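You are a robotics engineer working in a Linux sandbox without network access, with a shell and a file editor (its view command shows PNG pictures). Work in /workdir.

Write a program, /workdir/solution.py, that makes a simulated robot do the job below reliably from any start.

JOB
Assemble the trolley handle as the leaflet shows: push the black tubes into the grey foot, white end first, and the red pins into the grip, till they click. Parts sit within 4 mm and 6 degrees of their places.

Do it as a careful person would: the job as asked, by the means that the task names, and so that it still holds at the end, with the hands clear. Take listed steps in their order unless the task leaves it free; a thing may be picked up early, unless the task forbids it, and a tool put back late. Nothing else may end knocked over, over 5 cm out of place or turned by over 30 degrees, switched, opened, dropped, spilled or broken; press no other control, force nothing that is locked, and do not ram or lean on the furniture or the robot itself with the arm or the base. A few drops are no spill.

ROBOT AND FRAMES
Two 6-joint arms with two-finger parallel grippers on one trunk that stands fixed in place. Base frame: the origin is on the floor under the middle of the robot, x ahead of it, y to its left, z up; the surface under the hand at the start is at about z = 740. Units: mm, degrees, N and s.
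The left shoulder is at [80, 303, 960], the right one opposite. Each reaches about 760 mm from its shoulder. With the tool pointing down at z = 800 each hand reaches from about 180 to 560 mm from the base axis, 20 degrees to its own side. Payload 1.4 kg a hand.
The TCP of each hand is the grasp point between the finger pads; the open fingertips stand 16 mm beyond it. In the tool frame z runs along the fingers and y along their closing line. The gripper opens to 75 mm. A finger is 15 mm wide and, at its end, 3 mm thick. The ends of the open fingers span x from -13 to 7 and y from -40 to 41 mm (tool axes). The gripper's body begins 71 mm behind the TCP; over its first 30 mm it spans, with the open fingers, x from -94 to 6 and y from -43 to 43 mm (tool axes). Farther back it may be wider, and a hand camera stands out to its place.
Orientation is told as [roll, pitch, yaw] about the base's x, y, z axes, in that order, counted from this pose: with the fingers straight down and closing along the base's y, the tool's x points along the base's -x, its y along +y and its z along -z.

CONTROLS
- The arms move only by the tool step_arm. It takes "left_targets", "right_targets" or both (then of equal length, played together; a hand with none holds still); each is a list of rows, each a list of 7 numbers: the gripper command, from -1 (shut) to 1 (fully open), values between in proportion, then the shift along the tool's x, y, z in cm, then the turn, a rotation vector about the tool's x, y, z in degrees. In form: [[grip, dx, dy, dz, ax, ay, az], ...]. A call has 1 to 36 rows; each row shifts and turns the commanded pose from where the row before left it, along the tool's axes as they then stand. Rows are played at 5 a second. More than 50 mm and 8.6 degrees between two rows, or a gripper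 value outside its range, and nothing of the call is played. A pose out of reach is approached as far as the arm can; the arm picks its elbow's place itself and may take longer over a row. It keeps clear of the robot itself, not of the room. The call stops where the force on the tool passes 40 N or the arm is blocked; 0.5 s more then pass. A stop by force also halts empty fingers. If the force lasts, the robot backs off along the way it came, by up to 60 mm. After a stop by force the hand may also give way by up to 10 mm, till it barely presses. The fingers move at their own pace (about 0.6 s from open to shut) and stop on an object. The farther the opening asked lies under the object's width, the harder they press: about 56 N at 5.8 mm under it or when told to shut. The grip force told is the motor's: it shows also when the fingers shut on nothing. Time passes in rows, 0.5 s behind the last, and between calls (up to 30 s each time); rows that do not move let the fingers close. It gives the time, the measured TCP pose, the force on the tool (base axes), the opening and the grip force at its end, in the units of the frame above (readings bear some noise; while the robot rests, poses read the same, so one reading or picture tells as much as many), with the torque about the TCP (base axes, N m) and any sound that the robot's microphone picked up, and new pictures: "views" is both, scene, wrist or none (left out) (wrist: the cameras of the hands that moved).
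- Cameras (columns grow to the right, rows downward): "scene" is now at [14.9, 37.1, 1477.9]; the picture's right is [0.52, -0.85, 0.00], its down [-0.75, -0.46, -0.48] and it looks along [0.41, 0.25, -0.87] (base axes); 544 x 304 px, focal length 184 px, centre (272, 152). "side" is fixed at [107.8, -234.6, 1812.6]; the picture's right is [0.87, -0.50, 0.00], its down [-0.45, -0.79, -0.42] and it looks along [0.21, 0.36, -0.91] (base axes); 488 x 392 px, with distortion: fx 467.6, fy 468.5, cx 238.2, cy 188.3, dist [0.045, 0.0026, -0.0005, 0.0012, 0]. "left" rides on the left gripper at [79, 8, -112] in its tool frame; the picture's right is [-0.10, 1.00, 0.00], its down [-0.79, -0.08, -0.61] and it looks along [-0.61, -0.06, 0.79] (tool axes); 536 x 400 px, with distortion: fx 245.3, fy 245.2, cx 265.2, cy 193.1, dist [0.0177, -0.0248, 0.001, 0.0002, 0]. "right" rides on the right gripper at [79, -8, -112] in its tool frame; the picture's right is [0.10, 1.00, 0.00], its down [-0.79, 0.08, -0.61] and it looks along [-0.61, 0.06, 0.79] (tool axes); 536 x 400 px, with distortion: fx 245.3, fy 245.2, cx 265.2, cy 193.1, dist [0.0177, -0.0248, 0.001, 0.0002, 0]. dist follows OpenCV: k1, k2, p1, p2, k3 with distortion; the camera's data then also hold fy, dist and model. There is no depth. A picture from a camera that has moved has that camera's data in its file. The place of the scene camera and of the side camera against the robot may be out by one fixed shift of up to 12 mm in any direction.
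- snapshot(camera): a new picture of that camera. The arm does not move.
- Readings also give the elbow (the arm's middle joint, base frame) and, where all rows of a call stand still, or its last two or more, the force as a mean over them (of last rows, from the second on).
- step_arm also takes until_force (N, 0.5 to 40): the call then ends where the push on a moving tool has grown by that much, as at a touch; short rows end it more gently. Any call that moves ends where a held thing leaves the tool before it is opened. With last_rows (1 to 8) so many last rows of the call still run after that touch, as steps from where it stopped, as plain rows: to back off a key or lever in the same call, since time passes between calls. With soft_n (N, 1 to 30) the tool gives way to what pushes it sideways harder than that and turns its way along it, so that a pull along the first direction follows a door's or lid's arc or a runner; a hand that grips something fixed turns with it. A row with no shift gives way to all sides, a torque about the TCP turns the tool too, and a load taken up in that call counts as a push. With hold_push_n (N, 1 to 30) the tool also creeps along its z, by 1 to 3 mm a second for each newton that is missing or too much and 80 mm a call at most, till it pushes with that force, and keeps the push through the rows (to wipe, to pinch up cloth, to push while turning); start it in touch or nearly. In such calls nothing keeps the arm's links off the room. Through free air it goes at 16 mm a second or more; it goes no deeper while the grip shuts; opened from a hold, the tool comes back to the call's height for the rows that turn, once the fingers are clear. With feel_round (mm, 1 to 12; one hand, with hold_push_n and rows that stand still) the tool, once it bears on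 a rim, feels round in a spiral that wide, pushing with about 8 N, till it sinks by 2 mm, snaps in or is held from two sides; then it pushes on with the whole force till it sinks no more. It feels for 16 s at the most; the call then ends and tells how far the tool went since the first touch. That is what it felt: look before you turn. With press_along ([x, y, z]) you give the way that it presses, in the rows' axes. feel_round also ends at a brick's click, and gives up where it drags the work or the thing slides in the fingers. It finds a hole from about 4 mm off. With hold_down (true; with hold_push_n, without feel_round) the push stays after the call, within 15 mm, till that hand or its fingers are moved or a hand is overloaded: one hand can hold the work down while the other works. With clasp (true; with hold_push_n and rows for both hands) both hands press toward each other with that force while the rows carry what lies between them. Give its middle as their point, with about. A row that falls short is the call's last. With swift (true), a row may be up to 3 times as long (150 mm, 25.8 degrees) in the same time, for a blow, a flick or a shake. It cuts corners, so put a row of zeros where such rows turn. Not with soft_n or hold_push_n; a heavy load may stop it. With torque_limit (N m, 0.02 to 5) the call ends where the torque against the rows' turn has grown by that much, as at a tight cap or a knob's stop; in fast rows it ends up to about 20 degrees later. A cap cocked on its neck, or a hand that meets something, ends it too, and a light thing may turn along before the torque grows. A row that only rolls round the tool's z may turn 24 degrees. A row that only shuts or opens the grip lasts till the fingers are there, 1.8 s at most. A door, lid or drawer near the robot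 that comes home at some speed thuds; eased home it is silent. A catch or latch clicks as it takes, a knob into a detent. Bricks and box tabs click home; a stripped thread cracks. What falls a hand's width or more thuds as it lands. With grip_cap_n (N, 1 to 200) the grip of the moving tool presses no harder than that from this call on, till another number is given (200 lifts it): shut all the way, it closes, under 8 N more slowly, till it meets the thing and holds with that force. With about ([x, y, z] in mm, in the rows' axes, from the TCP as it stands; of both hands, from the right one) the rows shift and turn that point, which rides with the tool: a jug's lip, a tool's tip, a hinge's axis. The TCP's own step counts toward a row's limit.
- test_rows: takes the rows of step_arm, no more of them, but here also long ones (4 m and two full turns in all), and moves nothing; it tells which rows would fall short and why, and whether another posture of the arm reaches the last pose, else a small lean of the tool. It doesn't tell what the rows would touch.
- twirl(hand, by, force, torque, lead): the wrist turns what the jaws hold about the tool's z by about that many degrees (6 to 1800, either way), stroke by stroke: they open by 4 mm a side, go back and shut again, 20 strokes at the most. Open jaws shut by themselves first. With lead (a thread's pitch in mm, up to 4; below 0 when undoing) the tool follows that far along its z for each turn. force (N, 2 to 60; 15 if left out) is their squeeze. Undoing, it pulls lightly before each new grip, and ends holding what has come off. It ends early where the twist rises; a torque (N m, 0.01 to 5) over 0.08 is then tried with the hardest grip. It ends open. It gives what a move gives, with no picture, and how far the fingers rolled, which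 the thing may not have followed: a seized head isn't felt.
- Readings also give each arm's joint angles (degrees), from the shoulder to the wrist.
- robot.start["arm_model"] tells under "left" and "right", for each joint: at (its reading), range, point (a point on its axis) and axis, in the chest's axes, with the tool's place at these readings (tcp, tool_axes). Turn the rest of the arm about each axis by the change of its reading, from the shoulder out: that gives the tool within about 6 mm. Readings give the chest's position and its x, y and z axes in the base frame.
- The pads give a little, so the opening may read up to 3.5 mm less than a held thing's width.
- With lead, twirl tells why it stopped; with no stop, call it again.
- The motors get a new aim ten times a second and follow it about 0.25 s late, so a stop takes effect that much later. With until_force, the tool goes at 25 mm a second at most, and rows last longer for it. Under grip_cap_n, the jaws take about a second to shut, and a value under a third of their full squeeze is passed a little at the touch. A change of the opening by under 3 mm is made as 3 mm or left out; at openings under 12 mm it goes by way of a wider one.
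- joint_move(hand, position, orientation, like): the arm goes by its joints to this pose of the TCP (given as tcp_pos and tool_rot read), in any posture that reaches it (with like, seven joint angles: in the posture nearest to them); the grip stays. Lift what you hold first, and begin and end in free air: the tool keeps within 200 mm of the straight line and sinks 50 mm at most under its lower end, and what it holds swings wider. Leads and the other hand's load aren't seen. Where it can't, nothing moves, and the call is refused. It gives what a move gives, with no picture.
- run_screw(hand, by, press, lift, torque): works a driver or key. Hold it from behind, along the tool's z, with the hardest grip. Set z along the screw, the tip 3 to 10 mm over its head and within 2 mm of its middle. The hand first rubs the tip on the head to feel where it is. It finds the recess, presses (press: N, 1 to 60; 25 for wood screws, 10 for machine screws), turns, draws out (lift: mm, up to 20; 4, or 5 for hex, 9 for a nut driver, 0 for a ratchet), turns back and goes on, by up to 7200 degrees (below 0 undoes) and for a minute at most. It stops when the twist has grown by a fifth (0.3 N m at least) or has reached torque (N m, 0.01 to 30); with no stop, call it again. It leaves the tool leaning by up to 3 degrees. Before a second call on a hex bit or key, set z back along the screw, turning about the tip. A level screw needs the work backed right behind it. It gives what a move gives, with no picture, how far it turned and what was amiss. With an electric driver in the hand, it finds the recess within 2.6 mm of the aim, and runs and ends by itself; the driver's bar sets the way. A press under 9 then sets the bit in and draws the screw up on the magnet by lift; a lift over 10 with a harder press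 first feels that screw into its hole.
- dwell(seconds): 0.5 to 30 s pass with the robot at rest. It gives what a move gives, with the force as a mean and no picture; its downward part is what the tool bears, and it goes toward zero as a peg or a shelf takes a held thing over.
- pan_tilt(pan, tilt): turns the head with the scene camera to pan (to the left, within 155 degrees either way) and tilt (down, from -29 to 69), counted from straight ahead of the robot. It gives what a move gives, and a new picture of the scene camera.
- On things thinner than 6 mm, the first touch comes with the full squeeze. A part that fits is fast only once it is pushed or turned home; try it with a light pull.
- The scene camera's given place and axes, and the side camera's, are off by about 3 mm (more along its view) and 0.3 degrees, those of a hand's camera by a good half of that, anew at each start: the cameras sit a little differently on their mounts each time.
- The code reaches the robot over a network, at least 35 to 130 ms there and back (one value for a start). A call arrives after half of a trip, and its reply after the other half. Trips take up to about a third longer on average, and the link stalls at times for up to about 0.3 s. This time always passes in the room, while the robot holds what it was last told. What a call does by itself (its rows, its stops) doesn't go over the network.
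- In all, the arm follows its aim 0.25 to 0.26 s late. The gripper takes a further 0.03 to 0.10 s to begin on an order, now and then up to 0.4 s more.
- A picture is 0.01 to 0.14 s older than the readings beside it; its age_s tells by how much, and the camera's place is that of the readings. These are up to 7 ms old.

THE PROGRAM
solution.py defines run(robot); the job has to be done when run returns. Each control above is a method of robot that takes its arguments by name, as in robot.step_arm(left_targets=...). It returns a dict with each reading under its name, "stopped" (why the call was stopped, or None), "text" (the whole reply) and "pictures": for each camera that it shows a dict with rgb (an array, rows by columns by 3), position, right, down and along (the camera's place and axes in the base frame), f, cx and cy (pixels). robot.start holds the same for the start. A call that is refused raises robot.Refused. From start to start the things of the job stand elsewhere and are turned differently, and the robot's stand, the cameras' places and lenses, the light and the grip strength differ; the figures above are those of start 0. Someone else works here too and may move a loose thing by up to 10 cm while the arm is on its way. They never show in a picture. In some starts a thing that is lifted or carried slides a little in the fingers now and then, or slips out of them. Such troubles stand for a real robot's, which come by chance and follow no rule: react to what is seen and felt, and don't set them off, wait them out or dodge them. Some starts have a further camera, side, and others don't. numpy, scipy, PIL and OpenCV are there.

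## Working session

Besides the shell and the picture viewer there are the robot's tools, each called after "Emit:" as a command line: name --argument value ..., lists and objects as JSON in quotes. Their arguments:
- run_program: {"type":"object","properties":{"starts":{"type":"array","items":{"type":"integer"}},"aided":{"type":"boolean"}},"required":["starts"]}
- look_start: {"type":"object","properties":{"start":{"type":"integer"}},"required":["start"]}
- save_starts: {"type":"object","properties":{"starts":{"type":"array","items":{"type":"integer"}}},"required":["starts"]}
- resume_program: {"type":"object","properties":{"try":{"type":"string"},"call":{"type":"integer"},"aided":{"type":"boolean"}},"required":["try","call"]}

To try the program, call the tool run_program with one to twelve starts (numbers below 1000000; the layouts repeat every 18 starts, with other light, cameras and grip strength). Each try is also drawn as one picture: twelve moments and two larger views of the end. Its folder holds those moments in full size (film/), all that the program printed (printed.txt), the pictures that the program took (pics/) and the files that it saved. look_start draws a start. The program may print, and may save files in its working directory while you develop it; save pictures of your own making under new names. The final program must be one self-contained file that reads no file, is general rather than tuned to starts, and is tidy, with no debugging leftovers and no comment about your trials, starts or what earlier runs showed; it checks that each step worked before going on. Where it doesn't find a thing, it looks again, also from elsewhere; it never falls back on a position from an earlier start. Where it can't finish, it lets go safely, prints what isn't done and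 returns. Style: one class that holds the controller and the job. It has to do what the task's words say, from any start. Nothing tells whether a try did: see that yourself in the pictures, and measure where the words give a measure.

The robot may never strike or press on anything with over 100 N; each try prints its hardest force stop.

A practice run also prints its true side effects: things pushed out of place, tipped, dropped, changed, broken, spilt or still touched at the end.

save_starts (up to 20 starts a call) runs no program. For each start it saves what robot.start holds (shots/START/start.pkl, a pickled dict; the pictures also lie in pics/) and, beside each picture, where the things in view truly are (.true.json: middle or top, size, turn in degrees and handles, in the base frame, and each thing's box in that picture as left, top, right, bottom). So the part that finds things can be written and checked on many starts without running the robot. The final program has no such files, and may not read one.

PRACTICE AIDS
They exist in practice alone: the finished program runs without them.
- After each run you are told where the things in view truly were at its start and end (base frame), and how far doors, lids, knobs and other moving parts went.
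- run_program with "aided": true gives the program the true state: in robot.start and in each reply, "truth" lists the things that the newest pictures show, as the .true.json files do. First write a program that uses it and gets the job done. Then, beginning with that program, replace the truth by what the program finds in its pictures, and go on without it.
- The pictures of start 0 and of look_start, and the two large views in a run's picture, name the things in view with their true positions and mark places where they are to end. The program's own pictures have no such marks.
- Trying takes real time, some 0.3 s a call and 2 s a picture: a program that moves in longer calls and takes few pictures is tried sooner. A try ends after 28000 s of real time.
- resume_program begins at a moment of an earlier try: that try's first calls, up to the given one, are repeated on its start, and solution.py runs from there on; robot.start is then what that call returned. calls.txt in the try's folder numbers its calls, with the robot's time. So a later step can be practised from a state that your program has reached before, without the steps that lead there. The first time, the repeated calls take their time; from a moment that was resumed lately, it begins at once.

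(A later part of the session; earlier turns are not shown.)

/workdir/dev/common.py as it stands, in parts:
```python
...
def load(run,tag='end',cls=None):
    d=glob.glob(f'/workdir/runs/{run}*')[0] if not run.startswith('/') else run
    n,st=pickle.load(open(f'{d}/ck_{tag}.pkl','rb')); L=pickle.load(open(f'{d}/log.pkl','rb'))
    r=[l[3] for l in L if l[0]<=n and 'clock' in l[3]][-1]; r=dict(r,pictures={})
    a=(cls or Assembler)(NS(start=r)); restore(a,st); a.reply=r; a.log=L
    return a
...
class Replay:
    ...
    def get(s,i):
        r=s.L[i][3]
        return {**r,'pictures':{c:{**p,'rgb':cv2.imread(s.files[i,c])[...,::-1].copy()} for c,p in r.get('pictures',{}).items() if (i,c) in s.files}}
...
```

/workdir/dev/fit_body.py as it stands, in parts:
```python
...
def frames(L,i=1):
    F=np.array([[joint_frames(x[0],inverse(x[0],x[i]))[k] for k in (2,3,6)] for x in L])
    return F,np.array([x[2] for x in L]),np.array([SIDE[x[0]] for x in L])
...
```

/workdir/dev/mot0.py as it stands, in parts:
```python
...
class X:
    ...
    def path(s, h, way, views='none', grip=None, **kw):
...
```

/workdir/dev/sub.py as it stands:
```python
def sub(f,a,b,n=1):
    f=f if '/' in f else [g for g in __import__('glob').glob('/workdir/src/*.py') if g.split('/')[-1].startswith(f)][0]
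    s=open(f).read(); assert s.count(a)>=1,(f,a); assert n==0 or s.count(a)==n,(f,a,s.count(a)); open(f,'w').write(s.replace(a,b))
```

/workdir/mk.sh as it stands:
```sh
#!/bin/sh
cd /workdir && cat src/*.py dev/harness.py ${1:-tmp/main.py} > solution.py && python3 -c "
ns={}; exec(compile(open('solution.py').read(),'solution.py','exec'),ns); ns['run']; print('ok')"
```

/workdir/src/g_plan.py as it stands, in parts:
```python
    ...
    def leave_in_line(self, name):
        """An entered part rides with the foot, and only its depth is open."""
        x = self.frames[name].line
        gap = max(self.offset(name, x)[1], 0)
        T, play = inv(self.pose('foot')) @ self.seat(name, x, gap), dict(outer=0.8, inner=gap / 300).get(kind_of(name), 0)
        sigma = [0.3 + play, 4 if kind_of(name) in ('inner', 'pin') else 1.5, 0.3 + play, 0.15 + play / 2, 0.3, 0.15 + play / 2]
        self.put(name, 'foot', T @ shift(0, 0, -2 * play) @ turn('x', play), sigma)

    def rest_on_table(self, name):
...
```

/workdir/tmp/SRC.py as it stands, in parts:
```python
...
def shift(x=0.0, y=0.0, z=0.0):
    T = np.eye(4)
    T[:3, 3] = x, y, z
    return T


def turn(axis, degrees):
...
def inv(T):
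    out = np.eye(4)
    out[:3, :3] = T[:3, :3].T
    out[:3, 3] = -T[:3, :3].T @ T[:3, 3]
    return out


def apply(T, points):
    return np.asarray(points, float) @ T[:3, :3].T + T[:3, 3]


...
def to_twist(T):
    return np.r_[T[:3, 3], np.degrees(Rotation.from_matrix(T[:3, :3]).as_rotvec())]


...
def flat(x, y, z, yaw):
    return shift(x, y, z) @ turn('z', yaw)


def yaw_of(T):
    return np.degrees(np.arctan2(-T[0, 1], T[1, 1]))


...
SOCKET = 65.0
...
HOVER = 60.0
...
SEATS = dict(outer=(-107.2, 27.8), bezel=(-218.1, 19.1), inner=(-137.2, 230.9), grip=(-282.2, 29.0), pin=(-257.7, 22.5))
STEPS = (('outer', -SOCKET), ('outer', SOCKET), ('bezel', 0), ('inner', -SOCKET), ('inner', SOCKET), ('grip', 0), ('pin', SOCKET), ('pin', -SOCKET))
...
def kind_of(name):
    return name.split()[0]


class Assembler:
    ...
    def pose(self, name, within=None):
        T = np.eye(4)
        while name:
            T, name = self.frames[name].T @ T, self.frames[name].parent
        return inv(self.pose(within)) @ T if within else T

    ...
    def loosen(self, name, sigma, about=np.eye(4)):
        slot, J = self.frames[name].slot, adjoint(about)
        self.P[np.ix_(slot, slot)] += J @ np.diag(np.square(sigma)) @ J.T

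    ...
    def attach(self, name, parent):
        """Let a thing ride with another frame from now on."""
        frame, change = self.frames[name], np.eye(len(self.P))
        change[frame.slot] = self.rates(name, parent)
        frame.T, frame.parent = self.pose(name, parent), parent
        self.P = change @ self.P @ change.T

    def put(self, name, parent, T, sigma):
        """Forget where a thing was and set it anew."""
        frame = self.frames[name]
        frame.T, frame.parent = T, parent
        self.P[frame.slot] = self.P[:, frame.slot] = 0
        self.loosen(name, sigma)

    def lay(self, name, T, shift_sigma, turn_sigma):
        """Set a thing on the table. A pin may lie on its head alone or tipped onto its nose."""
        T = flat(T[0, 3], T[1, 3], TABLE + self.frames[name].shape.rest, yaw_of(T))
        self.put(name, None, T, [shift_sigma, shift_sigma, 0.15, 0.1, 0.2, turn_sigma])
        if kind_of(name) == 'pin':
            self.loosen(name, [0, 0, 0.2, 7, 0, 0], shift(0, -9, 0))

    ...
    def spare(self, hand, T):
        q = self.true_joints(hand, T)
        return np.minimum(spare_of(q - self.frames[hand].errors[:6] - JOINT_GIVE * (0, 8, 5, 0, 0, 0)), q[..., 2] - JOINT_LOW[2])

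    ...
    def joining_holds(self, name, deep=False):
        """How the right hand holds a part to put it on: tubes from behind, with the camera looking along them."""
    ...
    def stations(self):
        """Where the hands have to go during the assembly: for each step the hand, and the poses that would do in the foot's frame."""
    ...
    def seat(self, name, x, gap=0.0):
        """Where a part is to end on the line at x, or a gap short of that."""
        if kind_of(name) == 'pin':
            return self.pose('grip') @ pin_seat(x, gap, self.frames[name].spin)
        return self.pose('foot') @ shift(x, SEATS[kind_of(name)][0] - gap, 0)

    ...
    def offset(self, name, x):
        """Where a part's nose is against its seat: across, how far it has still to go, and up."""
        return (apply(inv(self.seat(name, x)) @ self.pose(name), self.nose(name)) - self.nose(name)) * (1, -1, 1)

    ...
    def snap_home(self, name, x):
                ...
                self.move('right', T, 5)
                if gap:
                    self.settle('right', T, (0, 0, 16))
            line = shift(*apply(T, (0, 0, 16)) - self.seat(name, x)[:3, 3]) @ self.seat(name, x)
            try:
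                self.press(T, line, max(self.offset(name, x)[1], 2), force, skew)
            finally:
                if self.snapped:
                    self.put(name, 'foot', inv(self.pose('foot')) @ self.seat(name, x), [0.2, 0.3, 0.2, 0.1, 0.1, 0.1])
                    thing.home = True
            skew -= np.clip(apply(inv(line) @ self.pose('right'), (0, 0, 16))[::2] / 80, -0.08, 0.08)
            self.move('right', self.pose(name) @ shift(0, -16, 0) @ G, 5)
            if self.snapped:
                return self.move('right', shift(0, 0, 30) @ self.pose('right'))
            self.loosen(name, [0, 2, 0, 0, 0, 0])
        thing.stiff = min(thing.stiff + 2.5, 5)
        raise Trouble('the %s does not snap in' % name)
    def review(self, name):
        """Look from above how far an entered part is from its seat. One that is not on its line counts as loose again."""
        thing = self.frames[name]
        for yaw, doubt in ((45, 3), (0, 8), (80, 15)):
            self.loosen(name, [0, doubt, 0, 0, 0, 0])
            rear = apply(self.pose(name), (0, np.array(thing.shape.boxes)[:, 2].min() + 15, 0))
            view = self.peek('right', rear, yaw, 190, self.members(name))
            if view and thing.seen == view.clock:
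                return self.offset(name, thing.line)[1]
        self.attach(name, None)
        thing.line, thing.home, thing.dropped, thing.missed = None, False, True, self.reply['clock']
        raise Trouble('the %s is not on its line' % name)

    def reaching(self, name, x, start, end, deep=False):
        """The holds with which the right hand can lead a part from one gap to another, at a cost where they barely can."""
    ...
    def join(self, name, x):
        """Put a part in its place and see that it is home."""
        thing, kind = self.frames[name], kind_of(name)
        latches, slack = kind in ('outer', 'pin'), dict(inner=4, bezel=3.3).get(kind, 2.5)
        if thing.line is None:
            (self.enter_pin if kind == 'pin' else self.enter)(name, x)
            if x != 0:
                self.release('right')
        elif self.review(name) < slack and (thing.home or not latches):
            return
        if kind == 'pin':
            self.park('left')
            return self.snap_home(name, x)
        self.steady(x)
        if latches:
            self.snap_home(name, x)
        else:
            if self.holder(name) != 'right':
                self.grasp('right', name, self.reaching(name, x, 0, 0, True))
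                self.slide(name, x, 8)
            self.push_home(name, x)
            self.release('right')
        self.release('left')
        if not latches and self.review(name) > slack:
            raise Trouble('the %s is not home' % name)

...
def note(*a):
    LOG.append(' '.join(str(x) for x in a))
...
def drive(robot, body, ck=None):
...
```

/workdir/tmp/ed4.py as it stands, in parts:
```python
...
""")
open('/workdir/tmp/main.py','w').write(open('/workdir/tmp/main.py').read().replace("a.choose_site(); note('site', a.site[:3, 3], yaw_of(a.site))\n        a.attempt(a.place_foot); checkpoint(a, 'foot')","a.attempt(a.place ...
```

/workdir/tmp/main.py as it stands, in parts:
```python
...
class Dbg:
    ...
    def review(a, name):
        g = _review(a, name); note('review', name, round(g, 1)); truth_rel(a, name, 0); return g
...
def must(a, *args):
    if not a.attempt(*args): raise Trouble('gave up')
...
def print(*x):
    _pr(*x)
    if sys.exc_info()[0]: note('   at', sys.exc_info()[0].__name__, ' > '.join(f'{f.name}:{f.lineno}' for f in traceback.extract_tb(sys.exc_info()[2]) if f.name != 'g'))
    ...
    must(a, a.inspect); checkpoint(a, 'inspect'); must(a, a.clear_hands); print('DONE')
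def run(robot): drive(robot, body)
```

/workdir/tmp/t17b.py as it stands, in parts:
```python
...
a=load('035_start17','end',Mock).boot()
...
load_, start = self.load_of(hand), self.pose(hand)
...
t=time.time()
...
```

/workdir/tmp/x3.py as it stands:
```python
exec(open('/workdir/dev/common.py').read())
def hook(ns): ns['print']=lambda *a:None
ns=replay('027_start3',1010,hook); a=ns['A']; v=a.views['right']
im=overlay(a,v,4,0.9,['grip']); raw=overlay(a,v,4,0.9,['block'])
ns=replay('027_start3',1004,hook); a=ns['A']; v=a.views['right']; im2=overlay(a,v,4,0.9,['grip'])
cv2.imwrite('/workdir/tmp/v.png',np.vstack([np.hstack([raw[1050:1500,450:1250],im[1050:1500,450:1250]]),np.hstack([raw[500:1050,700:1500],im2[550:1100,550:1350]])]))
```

```bash
cd /workdir && grep "^CK\|^site" runs/043_start181/notes.txt && python3 - <<'E'
s=open('/workdir/tmp/main.py').read()
s=s.replace("def run(robot): drive(robot, body)","""def body2(a):
    a.site = shift(25, 45) @ a.site @ turn('z', 5)
    note('site', a.site[:3, 3], yaw_of(a.site), 'foot', a.pose('foot')[:3, 3], yaw_of(a.pose('foot')))
    must(a, a.fit_next, *STEPS[2]); note('foot', a.pose('foot')[:3, 3], yaw_of(a.pose('foot')))
    must(a, a.fit_next, *STEPS[3])
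    a.site = shift(-20, -45) @ a.site @ turn('z', -5)
    note('site', a.site[:3, 3], yaw_of(a.site), 'foot', a.pose('foot')[:3, 3], yaw_of(a.pose('foot')))
    must(a, a.fit_next, *STEPS[4]); note('foot', a.pose('foot')[:3, 3], yaw_of(a.pose('foot')))
    print('DONE')
def run(robot): drive(robot, body2, '/workdir/runs/043_start181/ck_1outer.pkl')""")
open('/workdir/tmp/x3.py','w').write(s)
E
./mk.sh tmp/x3.py
```

```text
CK survey call 39 t 71.9
site [450. 300. 753.] -10.0
CK foot call 81 t 134.7
CK 0outer call 212 t 303.8
CK 1outer call 340 t 474.4
CK 2bezel call 414 t 592.9
CK 3inner call 473 t 696.9
CK 4inner call 556 t 831.8
CK 5grip call 603 t 906.1
CK 6pin call 683 t 1032.7
CK 7pin call 746 t 1131.9
CK inspect call 758 t 1147.5
CK end call 760 t 1154.0
ok
```

Emit:
resume_program --try "043_start181" --call 340 --aided true

```text
start 181: the program ran to its end; ended at 2094 s after 1091 calls; force stops 0; side effects: none; picture: runs/045_start181/film.png
truly, at the start (base frame, mm): handle foot middle [491.0, 398.0, 753.0], turned -16.0 degrees; guide bezel middle [458.0, 533.0, 753.0], turned -6.0 degrees; inner tube middle [297.0, -14.0, 747.0], turned 9.0 degrees; inner tube middle [354.0, -50.0, 747.0], turned 0.0 degrees; hand grip middle [476.0, 44.0, 753.0], turned -93.0 degrees; outer tube middle [288.0, 354.0, 749.0], turned 8.0 degrees; outer tube middle [354.0, 338.0, 749.0], turned 3.0 degrees; lock pin middle [531.0, -208.0, 748.0], turned -173.0 degrees; lock pin middle [412.0, -120.0, 748.0], turned 177.0 degrees; pin block middle [328.0, -265.0, 750.0], turned -90.0 degrees
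truly, at the end (base frame, mm): handle foot middle [467.0, 340.0, 753.0], turned -5.0 degrees; guide bezel middle [405.0, -71.0, 753.0], turned -5.0 degrees; inner tube middle [437.0, -370.0, 747.0], turned -40.0 degrees; inner tube middle [527.0, -361.0, 747.0], turned -40.0 degrees; hand grip middle [591.0, -154.0, 753.0], turned -115.0 degrees; outer tube middle [393.0, 239.0, 751.0], turned -5.0 degrees; outer tube middle [522.0, 227.0, 751.0], turned -5.0 degrees; lock pin middle [531.0, -208.0, 748.0], turned -173.0 degrees; lock pin middle [412.0, -120.0, 748.0], turned 177.0 degrees; pin block middle [328.0, -265.0, 750.0], turned -90.0 degrees; leaflet middle [730.0, 224.0, 873.0], turned -86.0 degrees
Trouble: cannot get the bezel into the right hand
Trouble: cannot get the bezel into the right hand
Trouble: cannot get the bezel into the right hand
Trouble: cannot get the bezel into the right hand
Trouble: cannot get the bezel into the right hand
Trouble: cannot get the bezel into the right hand
Trouble: cannot get the bezel into the right hand
Trouble: cannot get the bezel into the right hand
Trouble: cannot get the bezel into the right hand
Trouble: cannot get the bezel into the right hand
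EXC Trouble('gave up') drive:2100 > body2:2147 > must:2131
```

```bash
cd /workdir && head -30 runs/045_start181/notes.txt | cut -c1-200; cat > tmp/t9.py <<'E'
import sys; sys.path.insert(0,'dev')
from common import *
a=load('045_start181')
print('foot',to_twist(a.pose('foot')),'bezel',to_twist(a.pose('bezel')))
d=SEATS['bezel'][1]
print('reaching',len(a.reaching('bezel',0,d+20,d-30)))
way=np.array([shift(0,0,up)@a.seat('bezel',0,gap) for gap,up in ((d+20,HOVER),(d-30,0),(d-30,HOVER))])
for h in a.joining_holds('bezel'): print(a.spare('right',way@h.G))
E
python3 tmp/t9.py
```

```text
site [475. 345. 753.] -5.0 foot [451.6 305.3 753.4] -8.50463121385817
[340 474s] bring_back
[342 481s] grasp left foot
[350 493s] release left
[354 499s] join bezel 0
[354 499s] fetch bezel
[354 499s] shift_part left bezel
[354 499s] grasp left bezel
[370 524s] release left
[374 529s] shift_part left bezel
[374 529s] grasp left bezel
[390 550s] release left
[394 555s] shift_part left bezel
[394 555s] grasp left bezel
[411 577s] release left
[415 582s] shift_part right bezel
[417 589s] grasp right bezel
[432 612s] release right
[440 623s] shift_part right bezel
[440 623s] grasp right bezel
[454 645s] release right
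PRINT Trouble: cannot get the bezel into the right hand
   at Trouble attempt:2000 > fit_next:2021 > join:1970 > enter:1926 > fetch:1727
[458 650s] recover
[458 650s] search
[462 655s] join bezel 0
[462 655s] fetch bezel
[462 655s] shift_part left bezel
[464 660s] grasp left bezel
[480 685s] release left
foot [474.3 343.1 753.    1.2  -0.   -5.3] bezel [410.  -69.  753.   -0.   -0.   -5.6]
reaching 0
[-8.4 -8.4 -8.4]
[ 4.8 -8.4 -8.4]
[-10.8  -8.4  -9.9]
[-8.4 -8.4 -8.4]
[16.8 -8.4 -8.4]
[-10.8  -8.4  -9.8]
[-8.4 -8.4 -8.4]
[-8.4 -8.4 -8.4]
[-10.9  -8.4  -9.9]
```

```bash
cd /workdir && cat > tmp/t10.py <<'E'
import sys; sys.path.insert(0,'dev')
from common import *
for d in sorted(glob.glob('runs/04[23]_*')):
    run=d.split('/')[1]
    try: a=load('/workdir/'+d,'foot')
    except Exception as e: print(run,'-'); continue
    st=a.stations()
    sp=[round(float(a.spare(h,a.site@p).max())) for h,p in st]
    out=[]
    for tag in ('1outer','2bezel','4inner','5grip','7pin'):
        try: b=load('/workdir/'+d,tag)
        except Exception: continue
        F=b.pose('foot'); F=flat(F[0,3],F[1,3],753,yaw_of(F))
        out.append(f"{tag}: d{np.linalg.norm(apply(F,[(0,0,0),(0,-150,0)])-apply(b.site,[(0,0,0),(0,-150,0)]),axis=1).max():.0f} sp{min(float(b.spare(h,F@p).max()) for h,p in st):.0f}")
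    print(run,a.site[:2,3],round(yaw_of(a.site)),'min',min(sp),'at',int(np.argmin(sp)),'|',' '.join(out))
E
python3 tmp/t10.py
```

```text
042_start100 [390. 330.] 0 min 31 at 8 | 
042_start123 [420. 315.] -5 min 32 at 8 | 1outer: d8 sp30 2bezel: d9 sp30 4inner: d11 sp29 5grip: d11 sp29 7pin: d10 sp29
042_start125 [435.  15.] -10 min 11 at 1 | 1outer: d4 sp13 2bezel: d5 sp15 4inner: d8 sp16 5grip: d8 sp16 7pin: d7 sp16
042_start143 [420.   0.] -10 min 4 at 1 | 1outer: d5 sp5 2bezel: d4 sp4 4inner: d6 sp6 5grip: d6 sp5 7pin: d7 sp8
042_start154 [405. 105.] 0 min 25 at 13 | 1outer: d5 sp26 2bezel: d5 sp26 4inner: d6 sp26 5grip: d6 sp26 7pin: d6 sp26
042_start23 [390. 300.] 0 min 28 at 8 | 1outer: d8 sp25 2bezel: d8 sp25 4inner: d10 sp25 5grip: d10 sp25 7pin: d10 sp24
042_start25 [420. 315.] -5 min 25 at 8 | 1outer: d7 sp22 2bezel: d8 sp22 4inner: d7 sp22 5grip: d7 sp21 7pin: d8 sp21
042_start28 [390. 150.] 5 min 27 at 13 | 1outer: d5 sp26 2bezel: d4 sp26 4inner: d5 sp27 5grip: d5 sp26 7pin: d5 sp26
042_start33 [405. 315.] 0 min 34 at 8 | 1outer: d6 sp32 2bezel: d6 sp33 4inner: d6 sp32 5grip: d8 sp31 7pin: d8 sp31
042_start35 [420.   0.] -10 min 10 at 1 | 1outer: d5 sp11
042_start46 [390. 315.] 5 min 31 at 8 | 1outer: d11 sp23 2bezel: d16 sp18 4inner: d15 sp19 5grip: d17 sp18 7pin: d15 sp19
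042_start53 [420.   0.] -10 min 9 at 1 | 1outer: d6 sp7 2bezel: d3 sp9 4inner: d5 sp10 5grip: d6 sp10 7pin: d5 sp10
043_start100 [390. 330.] 0 min 31 at 8 | 1outer: d5 sp29 2bezel: d8 sp27
043_start180 [420. 255.] 5 min 26 at 5 | 1outer: d2 sp24 2bezel: d4 sp23 4inner: d5 sp23 5grip: d5 sp23 7pin: d4 sp23
043_start181 [450. 300.] -10 min 26 at 8 | 1outer: d7 sp24 2bezel: d10 sp23 4inner: d10 sp23 5grip: d11 sp23 7pin: d11 sp23
043_start182 [465. 255.] -5 min 23 at 1 | 1outer: d6 sp23 2bezel: d7 sp22 4inner: d8 sp22 5grip: d9 sp23 7pin: d8 sp22
043_start183 [495. 240.] -5 min 28 at 1 | 1outer: d9 sp16 2bezel: d13 sp11 4inner: d11 sp13 5grip: d11 sp13 7pin: d11 sp13
043_start184 [480. 270.] -5 min 21 at 8 | 1outer: d6 sp15 2bezel: d6 sp14 4inner: d6 sp14 5grip: d6 sp15 7pin: d7 sp14
043_start186 [480. 210.] 0 min 26 at 1 | 1outer: d3 sp26 2bezel: d3 sp26 4inner: d4 sp26 5grip: d4 sp26 7pin: d3 sp26
043_start188 [420. 285.] -5 min 35 at 17 | 1outer: d5 sp35 2bezel: d6 sp35 4inner: d7 sp35 5grip: d8 sp34 7pin: d9 sp34
043_start189 [465. 255.] -5 min 24 at 8 | 1outer: d7 sp20 2bezel: d7 sp20 4inner: d6 sp21 5grip: d6 sp21 7pin: d6 sp24
043_start191 [435. 210.] 0 min 34 at 17 | 1outer: d3 sp34 2bezel: d4 sp34 4inner: d8 sp35 5grip: d8 sp35 7pin: d9 sp35
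043_start192 [450. 270.] -5 min 28 at 8 | 1outer: d2 sp27 2bezel: d4 sp27 4inner: d2 sp27 5grip: d4 sp27 7pin: d5 sp26
043_start193 [420. 315.] 0 min 21 at 8 | 1outer: d5 sp17 2bezel: d6 sp16 4inner: d4 sp18 5grip: d4 sp17 7pin: d6 sp16
```

```bash
cd /workdir && python3 - <<'E'
import sys; sys.path.insert(0,'dev')
from sub import sub
sub('h_',"""        points = [(0, 0, 0), (0, -150, 0)]
        return np.linalg.norm(apply(self.pose('foot'), points) - apply(self.site, points), axis=1).max() > 30
""","""        \"\"\"Whether the foot is far off its site, or just far enough to put a seat out of the right hand's reach.\"\"\"
        T, points = self.pose('foot'), [(0, 0, 0), (0, -150, 0)]
        drift = np.linalg.norm(apply(T, points) - apply(self.site, points), axis=1).max()
        return drift > 30 or drift > 10 and any(self.spare(hand, T @ poses).max() < 4 for hand, poses in self.stations() if hand == 'right')
""")
sub('i_',"except (Trouble, ValueError, cv2.error) as why:","except Exception as why:")
E
cat > dev/endcheck.py <<'E'
"""judge(parts): parts = list of (kind, x, y, z, yaw). Distances of each part from its place, relative to the foot."""
import numpy as np
NOM=dict(foot=[(0,0,753)],bezel=[(0,-218.1,753)],grip=[(0,-283.7,753)],outer=[(-65,-107.2,753),(65,-107.2,753)],inner=[(-65,-137.2,753),(65,-137.2,753)],pin=[(-65,-257.7,759),(65,-257.7,759)])
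def judge(parts):
    f=next(p for p in parts if p[0]=='foot'); o=[p for p in parts if p[0] in('outer','bezel')]
    m=np.mean([p[1:3] for p in o],0)-f[1:3]; yaw=np.degrees(np.arctan2(m[0],-m[1]))
    c,s=np.cos(np.radians(yaw)),np.sin(np.radians(yaw)); out=[]; worst=0; wy=abs(f[4]-yaw)
    for k,x,y,z,w in parts:
        d=np.array([c*(x-f[1])+s*(y-f[2]),-s*(x-f[1])+c*(y-f[2]),z]); e=min((d-n for n in NOM[k]),key=np.linalg.norm)
        dy=0 if k=='pin' else abs((w+90*(k=='grip')-f[4]+(90 if k=='inner' else 180))%(180 if k=='inner' else 360)-(90 if k=='inner' else 180))
        worst=max(worst,np.linalg.norm(e)); wy=max(wy,dy)
        if k!='foot': out.append(f'{k[:2]} {e[0]:+.0f},{e[1]:+.1f},{e[2]:+.0f}')
    return f"n{len(parts)} worst {worst:.1f} mm {wy:.0f} deg | "+' '.join(sorted(out))
E
cat > tmp/t11.py <<'E'
import sys,glob,pickle; sys.path.insert(0,'dev')
from endcheck import *
KIND = {'handle foot': 'foot', 'guide bezel': 'bezel', 'hand grip': 'grip', 'outer tube': 'outer', 'inner tube': 'inner', 'lock pin': 'pin'}
for d in sorted(glob.glob('runs/04[234]_*')):
    if 'DONE' not in open(d+'/printed.txt').read(): continue
    L=pickle.load(open(d+'/log.pkl','rb'))
    c=[[(KIND[t['name']],*t['centre'],t['yaw']) for t in r['truth'] if t['name'] in KIND] for n,_,_,r in L[-25:] if r.get('pictures') and 'truth' in r]
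    c=[p for p in c if any(q[0]=='foot' for q in p)]
    print(d[5:], judge(max(c[::-1],key=len)) if c else '-')
E
python3 tmp/t11.py
```

```text
042_start123 n9 worst 2.0 mm 1 deg | be +1,-1.1,+0 gr +0,+0.4,+0 in +0,-0.1,+0 in -0,-0.8,+0 ou -0,-0.1,+0 ou -0,-0.8,+0 pi +0,+0.3,+2 pi +0,-0.4,+1
042_start125 n9 worst 2.5 mm 0 deg | be -0,+0.1,+0 gr +1,+1.1,+0 in +0,+0.1,+0 in +1,-0.2,+0 ou +0,+0.5,+0 ou -0,+0.0,+0 pi +1,+0.7,+2 pi +1,+1.1,+1
042_start143 n9 worst 2.1 mm 0 deg | be -0,-2.1,+0 gr +0,+0.3,+0 in -0,+0.3,+0 in -0,-1.2,+0 ou +0,-0.1,+0 ou -0,-0.6,+0 pi +0,+0.5,+0 pi +0,-0.9,+1
042_start154 n9 worst 1.4 mm 1 deg | be +0,-0.9,+0 gr +1,+0.7,+0 in +0,+0.9,+0 in +0,-0.6,+0 ou -0,+0.4,+0 ou -0,+0.9,+0 pi +0,+0.4,+1 pi +1,-0.1,+1
042_start23 n9 worst 2.0 mm 1 deg | be -1,-2.0,+0 gr -0,+0.6,+0 in +1,-0.2,+0 in -0,-0.5,+0 ou +0,-0.2,+0 ou +0,-0.5,+0 pi +0,+0.2,+1 pi +1,-0.0,+0
042_start25 n9 worst 3.8 mm 1 deg | be +1,-3.7,+0 gr +0,+0.6,+0 in +0,-0.2,+0 in -0,-0.6,+0 ou -0,-0.4,+0 ou -1,-0.1,+0 pi +0,-0.5,+0 pi +1,-0.1,+0
042_start28 n9 worst 2.1 mm 1 deg | be -0,+0.7,+0 gr +1,+1.6,+0 in -0,+0.8,+0 in -0,-0.1,+0 ou +0,+0.0,+0 ou +0,+0.9,+0 pi +1,+0.4,+1 pi +1,+1.3,+1
042_start33 n9 worst 3.0 mm 0 deg | be -0,-3.0,+0 gr -0,+1.5,+0 in -0,+0.5,+0 in -0,-0.3,+0 ou +0,+0.5,+0 ou +0,-0.3,+0 pi -0,+0.2,+0 pi -0,+0.9,+2
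042_start46 n9 worst 2.2 mm 0 deg | be +0,-2.2,+0 gr +0,+0.0,+0 in +0,-1.7,+0 in -0,-0.6,+0 ou +0,-0.4,+0 ou -0,-0.4,+0 pi +0,-0.9,+0 pi +1,+0.1,+1
042_start53 n9 worst 1.6 mm 0 deg | be +0,-0.2,+0 gr -0,-0.7,+0 in +0,-0.5,+0 in +0,-1.3,+0 ou -0,-0.1,+0 ou -0,-0.9,+0 pi -1,-0.8,+1 pi -1,-1.0,+1
043_start180 n9 worst 1.1 mm 0 deg | be -0,+0.2,+0 gr -0,+0.5,+0 in +0,-0.4,+0 in -0,-0.4,+0 ou +0,-0.3,+0 ou -0,-0.2,+0 pi -0,-0.4,+1 pi -1,-0.4,+0
043_start181 n9 worst 1.2 mm 0 deg | be +0,-0.1,+0 gr +1,-0.1,+0 in +0,+0.1,+0 in +1,-0.4,+0 ou +0,-0.6,+0 ou -0,-0.2,+0 pi +1,-0.1,+0 pi +1,-0.6,+0
043_start182 n9 worst 2.6 mm 1 deg | be +0,-2.6,+0 gr +1,-0.1,+0 in +1,-0.3,+0 in -0,-0.1,+0 ou +0,-0.2,+0 ou -0,-0.1,+0 pi +0,+0.0,+0 pi +1,-0.1,+0
043_start183 n9 worst 1.2 mm 0 deg | be +1,-0.1,+0 gr -1,+0.4,+0 in +0,-1.1,+0 in -0,+0.2,+0 ou -0,+0.2,+0 ou -0,-0.1,+0 pi +0,+0.6,+1 pi -1,-0.7,+0
043_start184 n9 worst 1.3 mm 1 deg | be +0,+0.4,+0 gr +1,+0.8,+0 in +0,+0.3,+0 in -0,+0.1,+0 ou +0,+0.3,+0 ou -0,+0.4,+0 pi +0,+0.4,+0 pi -0,+1.2,+0
043_start186 n9 worst 1.2 mm 1 deg | be +0,-0.9,+0 gr +1,-0.3,+0 in +0,-0.1,+0 in +0,-0.6,+0 ou -0,+0.4,+0 ou -0,-0.1,+0 pi +1,-0.1,+0 pi +1,-0.6,+0
043_start188 n9 worst 1.4 mm 1 deg | be -0,-1.3,+0 gr +1,+1.2,+0 in +0,-0.1,+0 in -0,-0.0,+0 ou +1,-0.0,+0 ou -0,+0.0,+0 pi +0,+0.3,+1 pi -0,+0.1,+0
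043_start189 n9 worst 4.9 mm 2 deg | be +0,+0.9,+0 gr -1,-2.0,+0 in +0,-0.5,+0 in +0,-3.6,+0 ou +0,-0.3,+0 ou -0,-0.5,+0 pi +0,-0.7,+1 pi +0,-4.8,+0
043_start191 n9 worst 1.9 mm 1 deg | be -0,-1.9,+0 gr +1,+0.7,+0 in +1,-0.2,+0 in -0,+0.6,+0 ou +0,+0.6,+0 ou +0,-0.2,+0 pi +1,+0.1,+0 pi +1,+0.3,+1
043_start192 n9 worst 1.5 mm 1 deg | be +0,+0.5,+0 gr -0,+0.9,+0 in -0,+1.0,+0 in -1,-0.4,+0 ou +0,-0.3,+0 ou -0,+0.1,+0 pi +0,-0.2,+1 pi -0,+1.2,+1
043_start193 n9 worst 1.1 mm 0 deg | be +0,-1.0,+0 gr +1,+0.6,+0 in +1,+0.1,+0 in -0,-0.8,+0 ou -0,+0.1,+0 ou -0,+0.2,+0 pi +0,+0.5,+0 pi +0,-0.4,+0
044_start100 n9 worst 1.4 mm 0 deg | be -0,+0.0,+0 gr +1,+0.6,+0 in +0,+0.3,+0 in +0,-0.1,+0 ou +0,+0.4,+0 ou -0,-0.0,+0 pi +1,+0.4,+1 pi +1,+0.8,+0
```

```bash
cd /workdir && cat > tmp/t12.py <<'E'
import sys,glob,pickle,re; sys.path.insert(0,'dev')
import numpy as np
KIND = {'handle foot': 'foot', 'guide bezel': 'bezel', 'hand grip': 'grip', 'outer tube': 'outer', 'inner tube': 'inner', 'lock pin': 'pin'}
for run in sys.argv[1:]:
    d='runs/'+run; L=pickle.load(open(d+'/log.pkl','rb')); N=open(d+'/notes.txt').read()
    ck={m[0]:int(m[1]) for m in re.findall(r'CK (\w+) call (\d+)',N)}
    print(run,ck); out=[]; last=None
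    for n,_,_,r in L:
        if n<ck['1outer'] or not r.get('pictures') or 'truth' not in r: continue
        P=[(KIND[t['name']],np.array(t['centre']),t['yaw']) for t in r['truth'] if t['name'] in KIND]
        f=[p for p in P if p[0]=='foot']; b=[p for p in P if p[0]=='bezel']
        if f and b:
            v=round(float(np.linalg.norm((f[0][1]-b[0][1])[:2])-218.1),1)
            if v<12 and v>-5 and (last is None or abs(v-last)>0.7): out.append(f'{n}:{v}'); last=v
    print('  ',' '.join(out))
E
python3 tmp/t12.py 042_start25 042_start33 043_start182 042_start46 042_start143 042_start23 043_start191; sed -n '/join bezel/,/CK 2bezel/p' runs/042_start25/notes.txt | tail -16 | cut -c1-210
```

```text
042_start25 {'survey': 44, 'foot': 66, '0outer': 152, '1outer': 309, '2bezel': 375, '3inner': 440, '4inner': 568, '5grip': 655, '6pin': 705, '7pin': 890, 'inspect': 902, 'end': 904}
   364:1.5 375:-0.6 421:-1.5 440:-0.5 655:0.4 777:1.5 851:3.7
042_start33 {'survey': 39, 'foot': 108, '0outer': 240, '1outer': 340, '2bezel': 413, '3inner': 505, '4inner': 568, '5grip': 631, '6pin': 739, '7pin': 807, 'inspect': 819, 'end': 821}
   401:8.0 413:-0.1 479:-1.1 596:0.9 799:3.0
043_start182 {'survey': 39, 'foot': 78, '0outer': 145, '1outer': 258, '2bezel': 337, '3inner': 406, '4inner': 466, '5grip': 535, '6pin': 594, '7pin': 676, 'inspect': 688, 'end': 690}
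   325:1.5 337:-0.5 380:-1.4 406:-0.4 433:0.6 439:-0.4 514:1.6 574:2.6
042_start46 {'survey': 44, 'foot': 68, '0outer': 222, '1outer': 520, '2bezel': 585, '3inner': 649, '4inner': 743, '5grip': 787, '6pin': 861, '7pin': 976, 'inspect': 988, 'end': 990}
   574:3.2 585:-0.9 649:0.1 717:-0.9 767:0.1 787:1.2 945:2.2
042_start143 {'survey': 103, 'foot': 191, '0outer': 285, '1outer': 359, '2bezel': 485, '3inner': 593, '4inner': 655, '5grip': 709, '6pin': 774, '7pin': 836, 'inspect': 848, 'end': 850}
   474:2.9 485:-0.2 547:1.0 563:-0.0 593:-1.0 622:0.2 628:-1.0 636:-0.0 745:1.2 747:2.1
042_start23 {'survey': 39, 'foot': 117, '0outer': 201, '1outer': 275, '2bezel': 368, '3inner': 430, '4inner': 510, '5grip': 578, '6pin': 780, '7pin': 855, 'inspect': 867, 'end': 869}
   357:1.0 368:-0.0 396:1.0 402:-0.0 476:1.0 484:-0.0 555:1.0 831:2.0
043_start191 {'survey': 39, 'foot': 78, '0outer': 141, '1outer': 227, '2bezel': 321, '3inner': 385, '4inner': 485, '5grip': 528, '6pin': 629, '7pin': 684, 'inspect': 696, 'end': 698}
   310:2.9 321:-0.1 348:0.9 359:-1.1 385:-0.1 459:-1.1 509:-0.1 528:1.9
[890 1305s] join bezel 0
review bezel 2.3
     true [   0.3 -221.8    0. ] yaw -4.0 -5.0 z [740.0, 766.0] [740.0, 766.0] est [  -0.2 -220.4    0.4] sd [0.08, 0.3, 0.09, 0.06, 0.04, 0.03]
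[893 1309s] join grip 0
review grip -2.3
     true [  -0.3 -283.1    0. ] yaw -95.0 -5.0 z [740.0, 766.0] [740.0, 766.0] est [   0.  -279.9    0.2] sd [0.11, 0.39, 0.11, 0.05, 0.05, 0.04]
[896 1313s] join pin 1 -65.0
review pin 1 0.3
     true [ -64.8 -257.6    6. ] yaw -61.0 -5.0 z [744.0, 775.0] [740.0, 766.0] est [ -65.  -256.2    6.6] sd [0.17, 1.34, 0.17, 0.1, 0.1, 0.1]
[899 1316s] join pin 2 65.0
review pin 2 -0.6
     true [  64.8 -258.3    6. ] yaw -41.0 -5.0 z [744.0, 775.0] [740.0, 766.0] est [  65.  -256.5    5.8] sd [0.14, 0.81, 0.12, 0.1, 0.1, 0.1]
CK inspect call 902 t 1319.4
PRINT DONE
cpu 113
CK end call 904 t 1326.1
```

```bash
cd /workdir && sed -n '/CK 4inner/,$p' runs/043_start189/notes.txt | grep -v "^shove" | cut -c1-200 | tail -70
```

```text
[585 963s] release right
[589 969s] grasp right pin 2
[606 1002s] engage pin 2 65.0
     true [  58.  -255.6   38. ] yaw -83.0 -4.0 z [776.0, 807.0] [740.0, 766.0] est [  61.6 -256.8   39.2] sd [0.54, 0.74, 0.61, 2.31, 0.49, 1.77]
     true [  61.  -256.4   34. ] yaw -83.0 -4.0 z [770.0, 803.0] [740.0, 766.0] est [  62.5 -258.1   32.2] sd [0.5, 0.8, 0.57, 2.21, 0.5, 1.71]
     true [  63.1 -257.2   35. ] yaw -83.0 -4.0 z [772.0, 805.0] [740.0, 766.0] est [  64.4 -258.3   33.2] sd [0.51, 0.82, 0.56, 2.14, 0.51, 1.69]
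     true [  63.  -256.2   35. ] yaw -83.0 -4.0 z [772.0, 804.0] [740.0, 766.0] est [  64.6 -258.3   33. ] sd [0.5, 0.82, 0.54, 2.09, 0.52, 1.68]
     true [  64.  -256.2   28. ] yaw -83.0 -4.0 z [765.0, 798.0] [740.0, 766.0] est [  65.7 -256.9   26.1] sd [0.52, 0.83, 0.56, 2.16, 0.55, 1.67]
     true [  66. -255.   45.] yaw -83.0 -4.0 z [782.0, 814.0] [740.0, 766.0] est [  67.5 -256.4   42.8] sd [0.53, 0.84, 0.58, 2.19, 0.57, 1.67]
     true [  63.  -256.2   36. ] yaw -83.0 -4.0 z [773.0, 805.0] [740.0, 766.0] est [  64.4 -257.4   33.9] sd [0.53, 0.83, 0.56, 2.13, 0.57, 1.66]
     true [  64.  -255.2   44. ] yaw -83.0 -4.0 z [781.0, 813.0] [740.0, 766.0] est [  65.9 -256.9   42.2] sd [0.53, 0.84, 0.57, 2.11, 0.58, 1.65]
     true [  62.  -256.3   34. ] yaw -83.0 -4.0 z [771.0, 803.0] [740.0, 766.0] est [  63.3 -257.9   32.2] sd [0.52, 0.83, 0.55, 2.07, 0.59, 1.64]
     true [  65.  -256.1   28. ] yaw -83.0 -4.0 z [765.0, 797.0] [740.0, 766.0] est [  65.6 -256.4   26.1] sd [0.53, 0.85, 0.57, 2.14, 0.62, 1.64]
     true [  67.9 -254.9   50. ] yaw -83.0 -4.0 z [786.0, 819.0] [740.0, 766.0] est [  69.7 -255.3   47. ] sd [0.54, 0.86, 0.58, 2.17, 0.63, 1.64]
     true [  61.2 -258.4   36. ] yaw -83.0 -4.0 z [773.0, 805.0] [740.0, 766.0] est [  62.1 -258.8   32.7] sd [0.52, 0.86, 0.57, 2.14, 0.64, 1.63]
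     true [  61.2 -259.4   29. ] yaw -84.0 -4.0 z [765.0, 798.0] [740.0, 766.0] est [  62.3 -259.5   25.7] sd [0.5, 0.86, 0.56, 2.09, 0.65, 1.61]
     true [  54.3 -260.8   29. ] yaw -83.0 -4.0 z [766.0, 798.0] [740.0, 766.0] est [  55.3 -260.9   25.8] sd [0.5, 0.85, 0.55, 2.07, 0.66, 1.6]
     true [  62.2 -258.3   21. ] yaw -83.0 -4.0 z [759.0, 790.0] [740.0, 766.0] est [  64.8 -257.6   19.1] sd [0.52, 0.87, 0.6, 2.21, 0.69, 1.6]
[683 1106s] slide pin 2 65.0 6
[684 1110s] release right
[689 1119s] snap_home pin 2 65.0
press [709] 13.0 skew [ 0. -0.] stroke 12.8 tips [ 0.5  6.6 -1.1] 
press [722] 18.0 skew [-0.6  1.3] stroke 6.0 tips [ 0.7  4.6 -0. ] SNAP
CK 6pin call 724 t 1170.6
[724 1171s] join pin 1 -65.0
[724 1171s] fetch pin 1
[726 1172s] grasp right pin 1
[745 1205s] engage pin 1 -65.0
     true [ -63.2 -257.    43. ] yaw -158.0 -4.0 z [780.0, 812.0] [740.0, 766.0] est [ -63.2 -258.1   41.3] sd [0.57, 2.81, 1.22, 4.11, 0.49, 1.99]
     true [ -65.2 -257.2   35. ] yaw -158.0 -4.0 z [772.0, 804.0] [740.0, 766.0] est [ -64.8 -258.1   33.5] sd [0.57, 2.68, 1.2, 4.08, 0.5, 1.97]
     true [ -65.2 -257.2   18. ] yaw -158.0 -4.0 z [755.0, 787.0] [740.0, 766.0] est [ -63.1 -255.3   15.5] sd [0.6, 2.58, 1.19, 4.12, 0.54, 1.97]
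     true [ -61.8 -257.4   25. ] yaw -158.0 -5.0 z [767.0, 799.0] [740.0, 776.0] est [ -65.8 -256.8   27.6] sd [0.61, 2.48, 1.19, 4.1, 0.56, 1.97]
     true [ -59.8 -257.2   33. ] yaw -158.0 -5.0 z [770.0, 802.0] [740.0, 766.0] est [ -60.1 -256.8   30.6] sd [0.59, 2.28, 0.76, 2.69, 0.56, 1.95]
     true [ -63.7 -258.5   35. ] yaw -159.0 -5.0 z [772.0, 804.0] [740.0, 766.0] est [ -63.5 -257.4   33.2] sd [0.58, 2.18, 0.76, 2.67, 0.57, 1.95]
     true [ -65.7 -258.7   35. ] yaw -159.0 -5.0 z [772.0, 803.0] [740.0, 766.0] est [ -65.2 -257.9   32.9] sd [0.58, 2.13, 0.77, 2.66, 0.58, 1.95]
     true [ -65.8 -257.7   19. ] yaw -159.0 -5.0 z [756.0, 787.0] [740.0, 766.0] est [ -64.1 -254.1   16.7] sd [0.61, 2.08, 0.8, 2.78, 0.62, 1.96]
     true [ -62.4 -257.9   23. ] yaw -159.0 -6.0 z [764.0, 795.0] [740.0, 771.0] est [ -65.3 -255.9   23.9] sd [0.61, 2.03, 0.83, 2.8, 0.63, 1.95]
     true [ -61.4 -257.8   36. ] yaw -159.0 -6.0 z [773.0, 805.0] [740.0, 766.0] est [ -62.8 -257.2   33.5] sd [0.59, 1.93, 0.6, 2.19, 0.64, 1.95]
     true [ -64.3 -259.1   35. ] yaw -160.0 -6.0 z [773.0, 804.0] [740.0, 766.0] est [ -65.7 -257.5   33.3] sd [0.59, 1.87, 0.56, 2.02, 0.65, 1.95]
     true [ -65.5 -257.3   16. ] yaw -159.0 -6.0 z [753.0, 785.0] [740.0, 766.0] est [ -64.1 -256.3   14. ] sd [0.62, 1.86, 0.62, 2.19, 0.68, 1.96]
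[790 1272s] slide pin 1 -65.0 6
[790 1272s] release right
[795 1284s] snap_home pin 1 -65.0
press [807] 13.0 skew [ 0. -0.] stroke 8.9 tips [ 0.9  7.7 -1. ] SNAP
CK 7pin call 809 t 1305.2
[809 1305s] inspect
[809 1305s] join bezel 0
review bezel 5.6
     true [  -1.6 -224.4    0. ] yaw -5.0 -6.0 z [740.0, 766.0] [740.0, 766.0] est [   0.1 -223.7    0.2] sd [0.09, 0.33, 0.08, 0.06, 0.04, 0.04]
[812 1310s] grasp left foot
[820 1324s] grasp right bezel
[827 1335s] slide bezel 0 8
[827 1335s] push_home bezel 0
[829 1340s] release right
[832 1344s] release left
review bezel -2.6
     true [  -0.3 -217.2    0. ] yaw -6.0 -6.0 z [740.0, 766.0] [740.0, 766.0] est [   0.1 -215.5    0.2] sd [0.2, 0.35, 0.24, 0.14, 0.21, 0.12]
[838 1353s] join grip 0
review grip -0.3
     true [  -1.1 -285.7    0. ] yaw -98.0 -6.0 z [740.0, 766.0] [740.0, 766.0] est [   0.  -281.9    0.2] sd [0.1, 0.45, 0.1, 0.04, 0.05, 0.04]
[841 1357s] join pin 1 -65.0
review pin 1 0.7
     true [ -65.4 -258.2    7. ] yaw -159.0 -6.0 z [744.0, 775.0] [740.0, 766.0] est [ -64.8 -257.7    6.9] sd [0.15, 1.37, 0.15, 0.1, 0.1, 0.1]
[844 1360s] join pin 2 65.0
review pin 2 -0.9
     true [  64.8 -262.7    6. ] yaw -88.0 -6.0 z [744.0, 775.0] [740.0, 766.0] est [  65.  -258.3    5.4] sd [0.16, 1.37, 0.17, 0.1, 0.1, 0.1]
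CK inspect call 847 t 1363.1
PRINT DONE
cpu 115
CK end call 851 t 1372.7
```

```bash
cd /workdir && cat > tmp/t13.py <<'E'
import glob,re,numpy as np
S=dict(bezel=218.1,grip=283.7,inner=137.2)
R={}
for d in sorted(glob.glob('runs/04[0234]_*')):
    N=open(d+'/notes.txt').read(); i=N.find('] inspect'); i=i if i>0 else len(N)
    for m in re.finditer(r'review (bezel|grip|inner)[ \d]* (-?[\d.]+)\n\s+true \[([^\]]+)\]',N):
        t=-float(m[3].split()[1])-S[m[1]]
        R.setdefault((m[1],'inspect' if m.start()>i else 'push'),[]).append((float(m[2]),round(t,1)))
for k,v in R.items():
    v=np.array(v); e=v[:,0]-v[:,1]; ok=np.abs(v[:,1])<10
    print(k,len(v),'est-true mean %.1f sd %.1f min %.1f max %.1f'%(e[ok].mean(),e[ok].std(),e[ok].min(),e[ok].max())); print('   ',' '.join(f'{a:.1f}/{b:.1f}' for a,b in v[np.argsort(v[:,0])]))
E
python3 tmp/t13.py
```

```text
('bezel', 'push') 29 est-true mean 1.1 sd 1.2 min -3.5 max 2.7
    -3.1/0.4 -1.0/-0.9 -0.7/-0.7 -0.4/-0.1 -0.2/0.1 0.0/-0.7 0.4/-1.3 0.5/-0.5 0.5/-0.2 0.6/-0.2 0.7/0.7 0.7/-0.8 0.9/0.0 1.0/-0.1 1.0/-0.6 1.1/-0.1 1.3/0.0 1.3/-1.0 1.4/-0.6 1.5/0.0 1.5/-0.9 1.6/1.2 1.7/-1.0 1.8/-0.5 1.9/0.9 1.9/-0.1 2.2/-0.2 2.3/0.1 2.4/0.5
('inner', 'push') 57 est-true mean 0.4 sd 0.8 min -1.4 max 2.2
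    -0.3/0.6 -0.2/0.3 -0.1/0.7 0.0/1.0 0.1/1.0 0.1/0.4 0.2/1.6 0.3/-0.3 0.3/-0.2 0.3/0.2 0.3/-0.4 0.4/0.0 0.4/0.5 0.4/0.3 0.5/0.7 0.5/0.4 0.5/0.5 0.6/0.7 0.6/0.7 0.6/0.3 0.6/0.6 0.7/-0.3 0.7/0.6 0.7/0.6 0.7/0.8 0.7/0.9 0.7/0.8 0.8/0.4 0.8/0.8 0.9/-0.3 0.9/0.0 0.9/0.7 0.9/-0.3 0.9/0.2 0.9/0.6 1.0/0.7 1.0/0.8 1.0/0.0 1.0/0.7 1.0/-0.1 1.0/0.7 1.0/0.2 1.1/0.0 1.1/0.3 1.1/-0.4 1.1/0.7 1.2/0.0 1.2/1.2 1.4/0.3 1.4/0.0 1.5/0.7 1.6/-0.3 1.6/0.9 1.6/0.6 1.8/-0.3 2.0/-0.2 2.6/0.8
('grip', 'push') 28 est-true mean 0.1 sd 0.6 min -0.9 max 1.3
    -1.3/-1.4 -1.2/-0.9 -1.1/-1.3 -1.0/-0.1 -0.9/-0.1 -0.8/-1.4 -0.8/-1.1 -0.8/-0.7 -0.7/-1.3 -0.7/-0.6 -0.6/0.2 -0.6/-0.6 -0.5/-0.6 -0.4/-0.7 -0.4/-0.9 -0.4/-0.6 -0.3/0.3 -0.1/-1.4 -0.1/0.4 -0.1/0.0 -0.0/-0.5 0.2/-0.1 0.2/-0.7 0.2/-1.0 0.2/-0.5 0.6/0.3 0.6/1.5 0.7/0.2
('bezel', 'inspect') 29 est-true mean -0.7 sd 1.5 min -7.1 max 1.5
    -6.7/0.4 -2.6/-0.9 -0.7/-0.2 -0.2/0.2 0.0/-0.1 0.1/0.9 0.1/0.2 0.1/1.4 0.1/0.1 0.2/0.1 0.2/0.0 0.2/-0.5 0.3/1.1 0.4/1.6 0.4/-0.7 0.5/0.9 0.5/2.2 0.6/1.1 0.6/2.1 0.7/1.0 0.7/0.1 0.8/2.5 1.0/1.3 1.1/-0.4 1.4/2.0 2.3/3.7 2.3/3.0 2.4/1.9 5.6/6.3
('grip', 'inspect') 28 est-true mean -0.3 sd 0.9 min -2.3 max 2.2
    -2.3/-0.6 -2.1/-1.5 -2.0/-0.5 -1.8/0.1 -1.4/-0.6 -1.3/-0.3 -1.2/-0.1 -1.2/-1.4 -1.1/-1.3 -1.0/-0.8 -1.0/0.0 -0.9/-0.6 -0.7/-0.7 -0.7/-1.2 -0.7/-1.1 -0.7/-1.1 -0.5/-0.5 -0.5/0.3 -0.4/-0.6 -0.4/-0.4 -0.3/2.0 -0.3/0.1 -0.3/-0.4 -0.2/-0.7 -0.0/-0.9 0.1/-0.8 0.3/0.7 0.6/-1.6
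```

```bash
cd /workdir && python3 - <<'E'
import sys; sys.path.insert(0,'dev')
from sub import sub
sub('d_','''    def lay(self, name, T, shift_sigma, turn_sigma):
''','''    def mount(self, name, T, sigma):
        """Set a part in the work: a pin rides with the grip, any other part with the foot."""
        parent = 'grip' if kind_of(name) == 'pin' else 'foot'
        self.put(name, parent, inv(self.pose(parent)) @ T, sigma)

    def lay(self, name, T, shift_sigma, turn_sigma):
''')
sub('g_','''        """An entered part rides with the foot, and only its depth is open."""
''','''        """Of an entered part only the depth is open; a tube droops by its play."""
''')
sub('g_',"""        T, play = inv(self.pose('foot')) @ self.seat(name, x, gap), dict(outer=0.8, inner=gap / 300).get(kind_of(name), 0)
""","""        play = dict(outer=0.8, inner=gap / 300).get(kind_of(name), 0)
""")
sub('g_',"""        self.put(name, 'foot', T @ shift(0, 0, -2 * play) @ turn('x', play), sigma)
""","""        self.mount(name, self.seat(name, x, gap) @ shift(0, 0, -2 * play) @ turn('x', play), sigma)
""")
sub('h_',"""self.put(name, 'foot', inv(self.pose('foot')) @ self.seat(name, x), [0.2, 0.3, 0.2, 0.1, 0.1, 0.1])""","""self.mount(name, self.seat(name, x), [0.2, 0.3, 0.2, 0.1, 0.1, 0.1])""")
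sub('h_','''        """Look from above how far an entered part is from its seat. One that is not on its line counts as loose again."""
        thing = self.frames[name]
        for yaw, doubt in ((45, 3), (0, 8), (80, 15)):
            self.loosen(name, [0, doubt, 0, 0, 0, 0])
''','''        """Look from above how far an entered part is from its seat, on its worse side. One that is not on its line counts as loose again."""
        thing = self.frames[name]
        for yaw, doubt in ((45, 3), (0, 8), (80, 15)):
            self.loosen(name, [0, doubt, 0, 0, 0, doubt / 4 * (thing.line == 0)])
''')
sub('h_',"""                return self.offset(name, thing.line)[1]
""","""                return self.offset(name, thing.line)[1] + SOCKET * abs(self.pose(name, 'foot')[1, 0]) * (thing.line == 0)
""")
sub('h_','''        """Put a part in its place and see that it is home."""
        thing, kind = self.frames[name], kind_of(name)
        latches, slack = kind in ('outer', 'pin'), dict(inner=4, bezel=3.3).get(kind, 2.5)
''','''        """Put a part in its place and see that it is home. One that has no latch is pushed again unless it clearly is."""
        thing, kind = self.frames[name], kind_of(name)
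        latches = kind in ('outer', 'pin')
''')
sub('h_',"""        elif self.review(name) < slack and (thing.home or not latches):
            return
""","""        elif self.review(name) < 2.5 and thing.home if latches else -3 < self.review(name) < 1.3:
            return
""")
sub('h_',"""self.review(name) > slack:""","""self.review(name) > (3 if kind == 'grip' else 4):""")
s=open('/workdir/tmp/main.py').read()
s=s.replace("def run(robot): drive(robot, body)","""def body2(a):
    for n in ('pin 1', 'pin 2'): a.attach(n, 'grip')
    must(a, a.inspect); must(a, a.clear_hands); print('DONE')
def run(robot): drive(robot, body2, '/workdir/runs/043_start189/ck_7pin.pkl')""")
open('/workdir/tmp/x3.py','w').write(s)
E
./mk.sh tmp/x3.py
```

```text
ok
```

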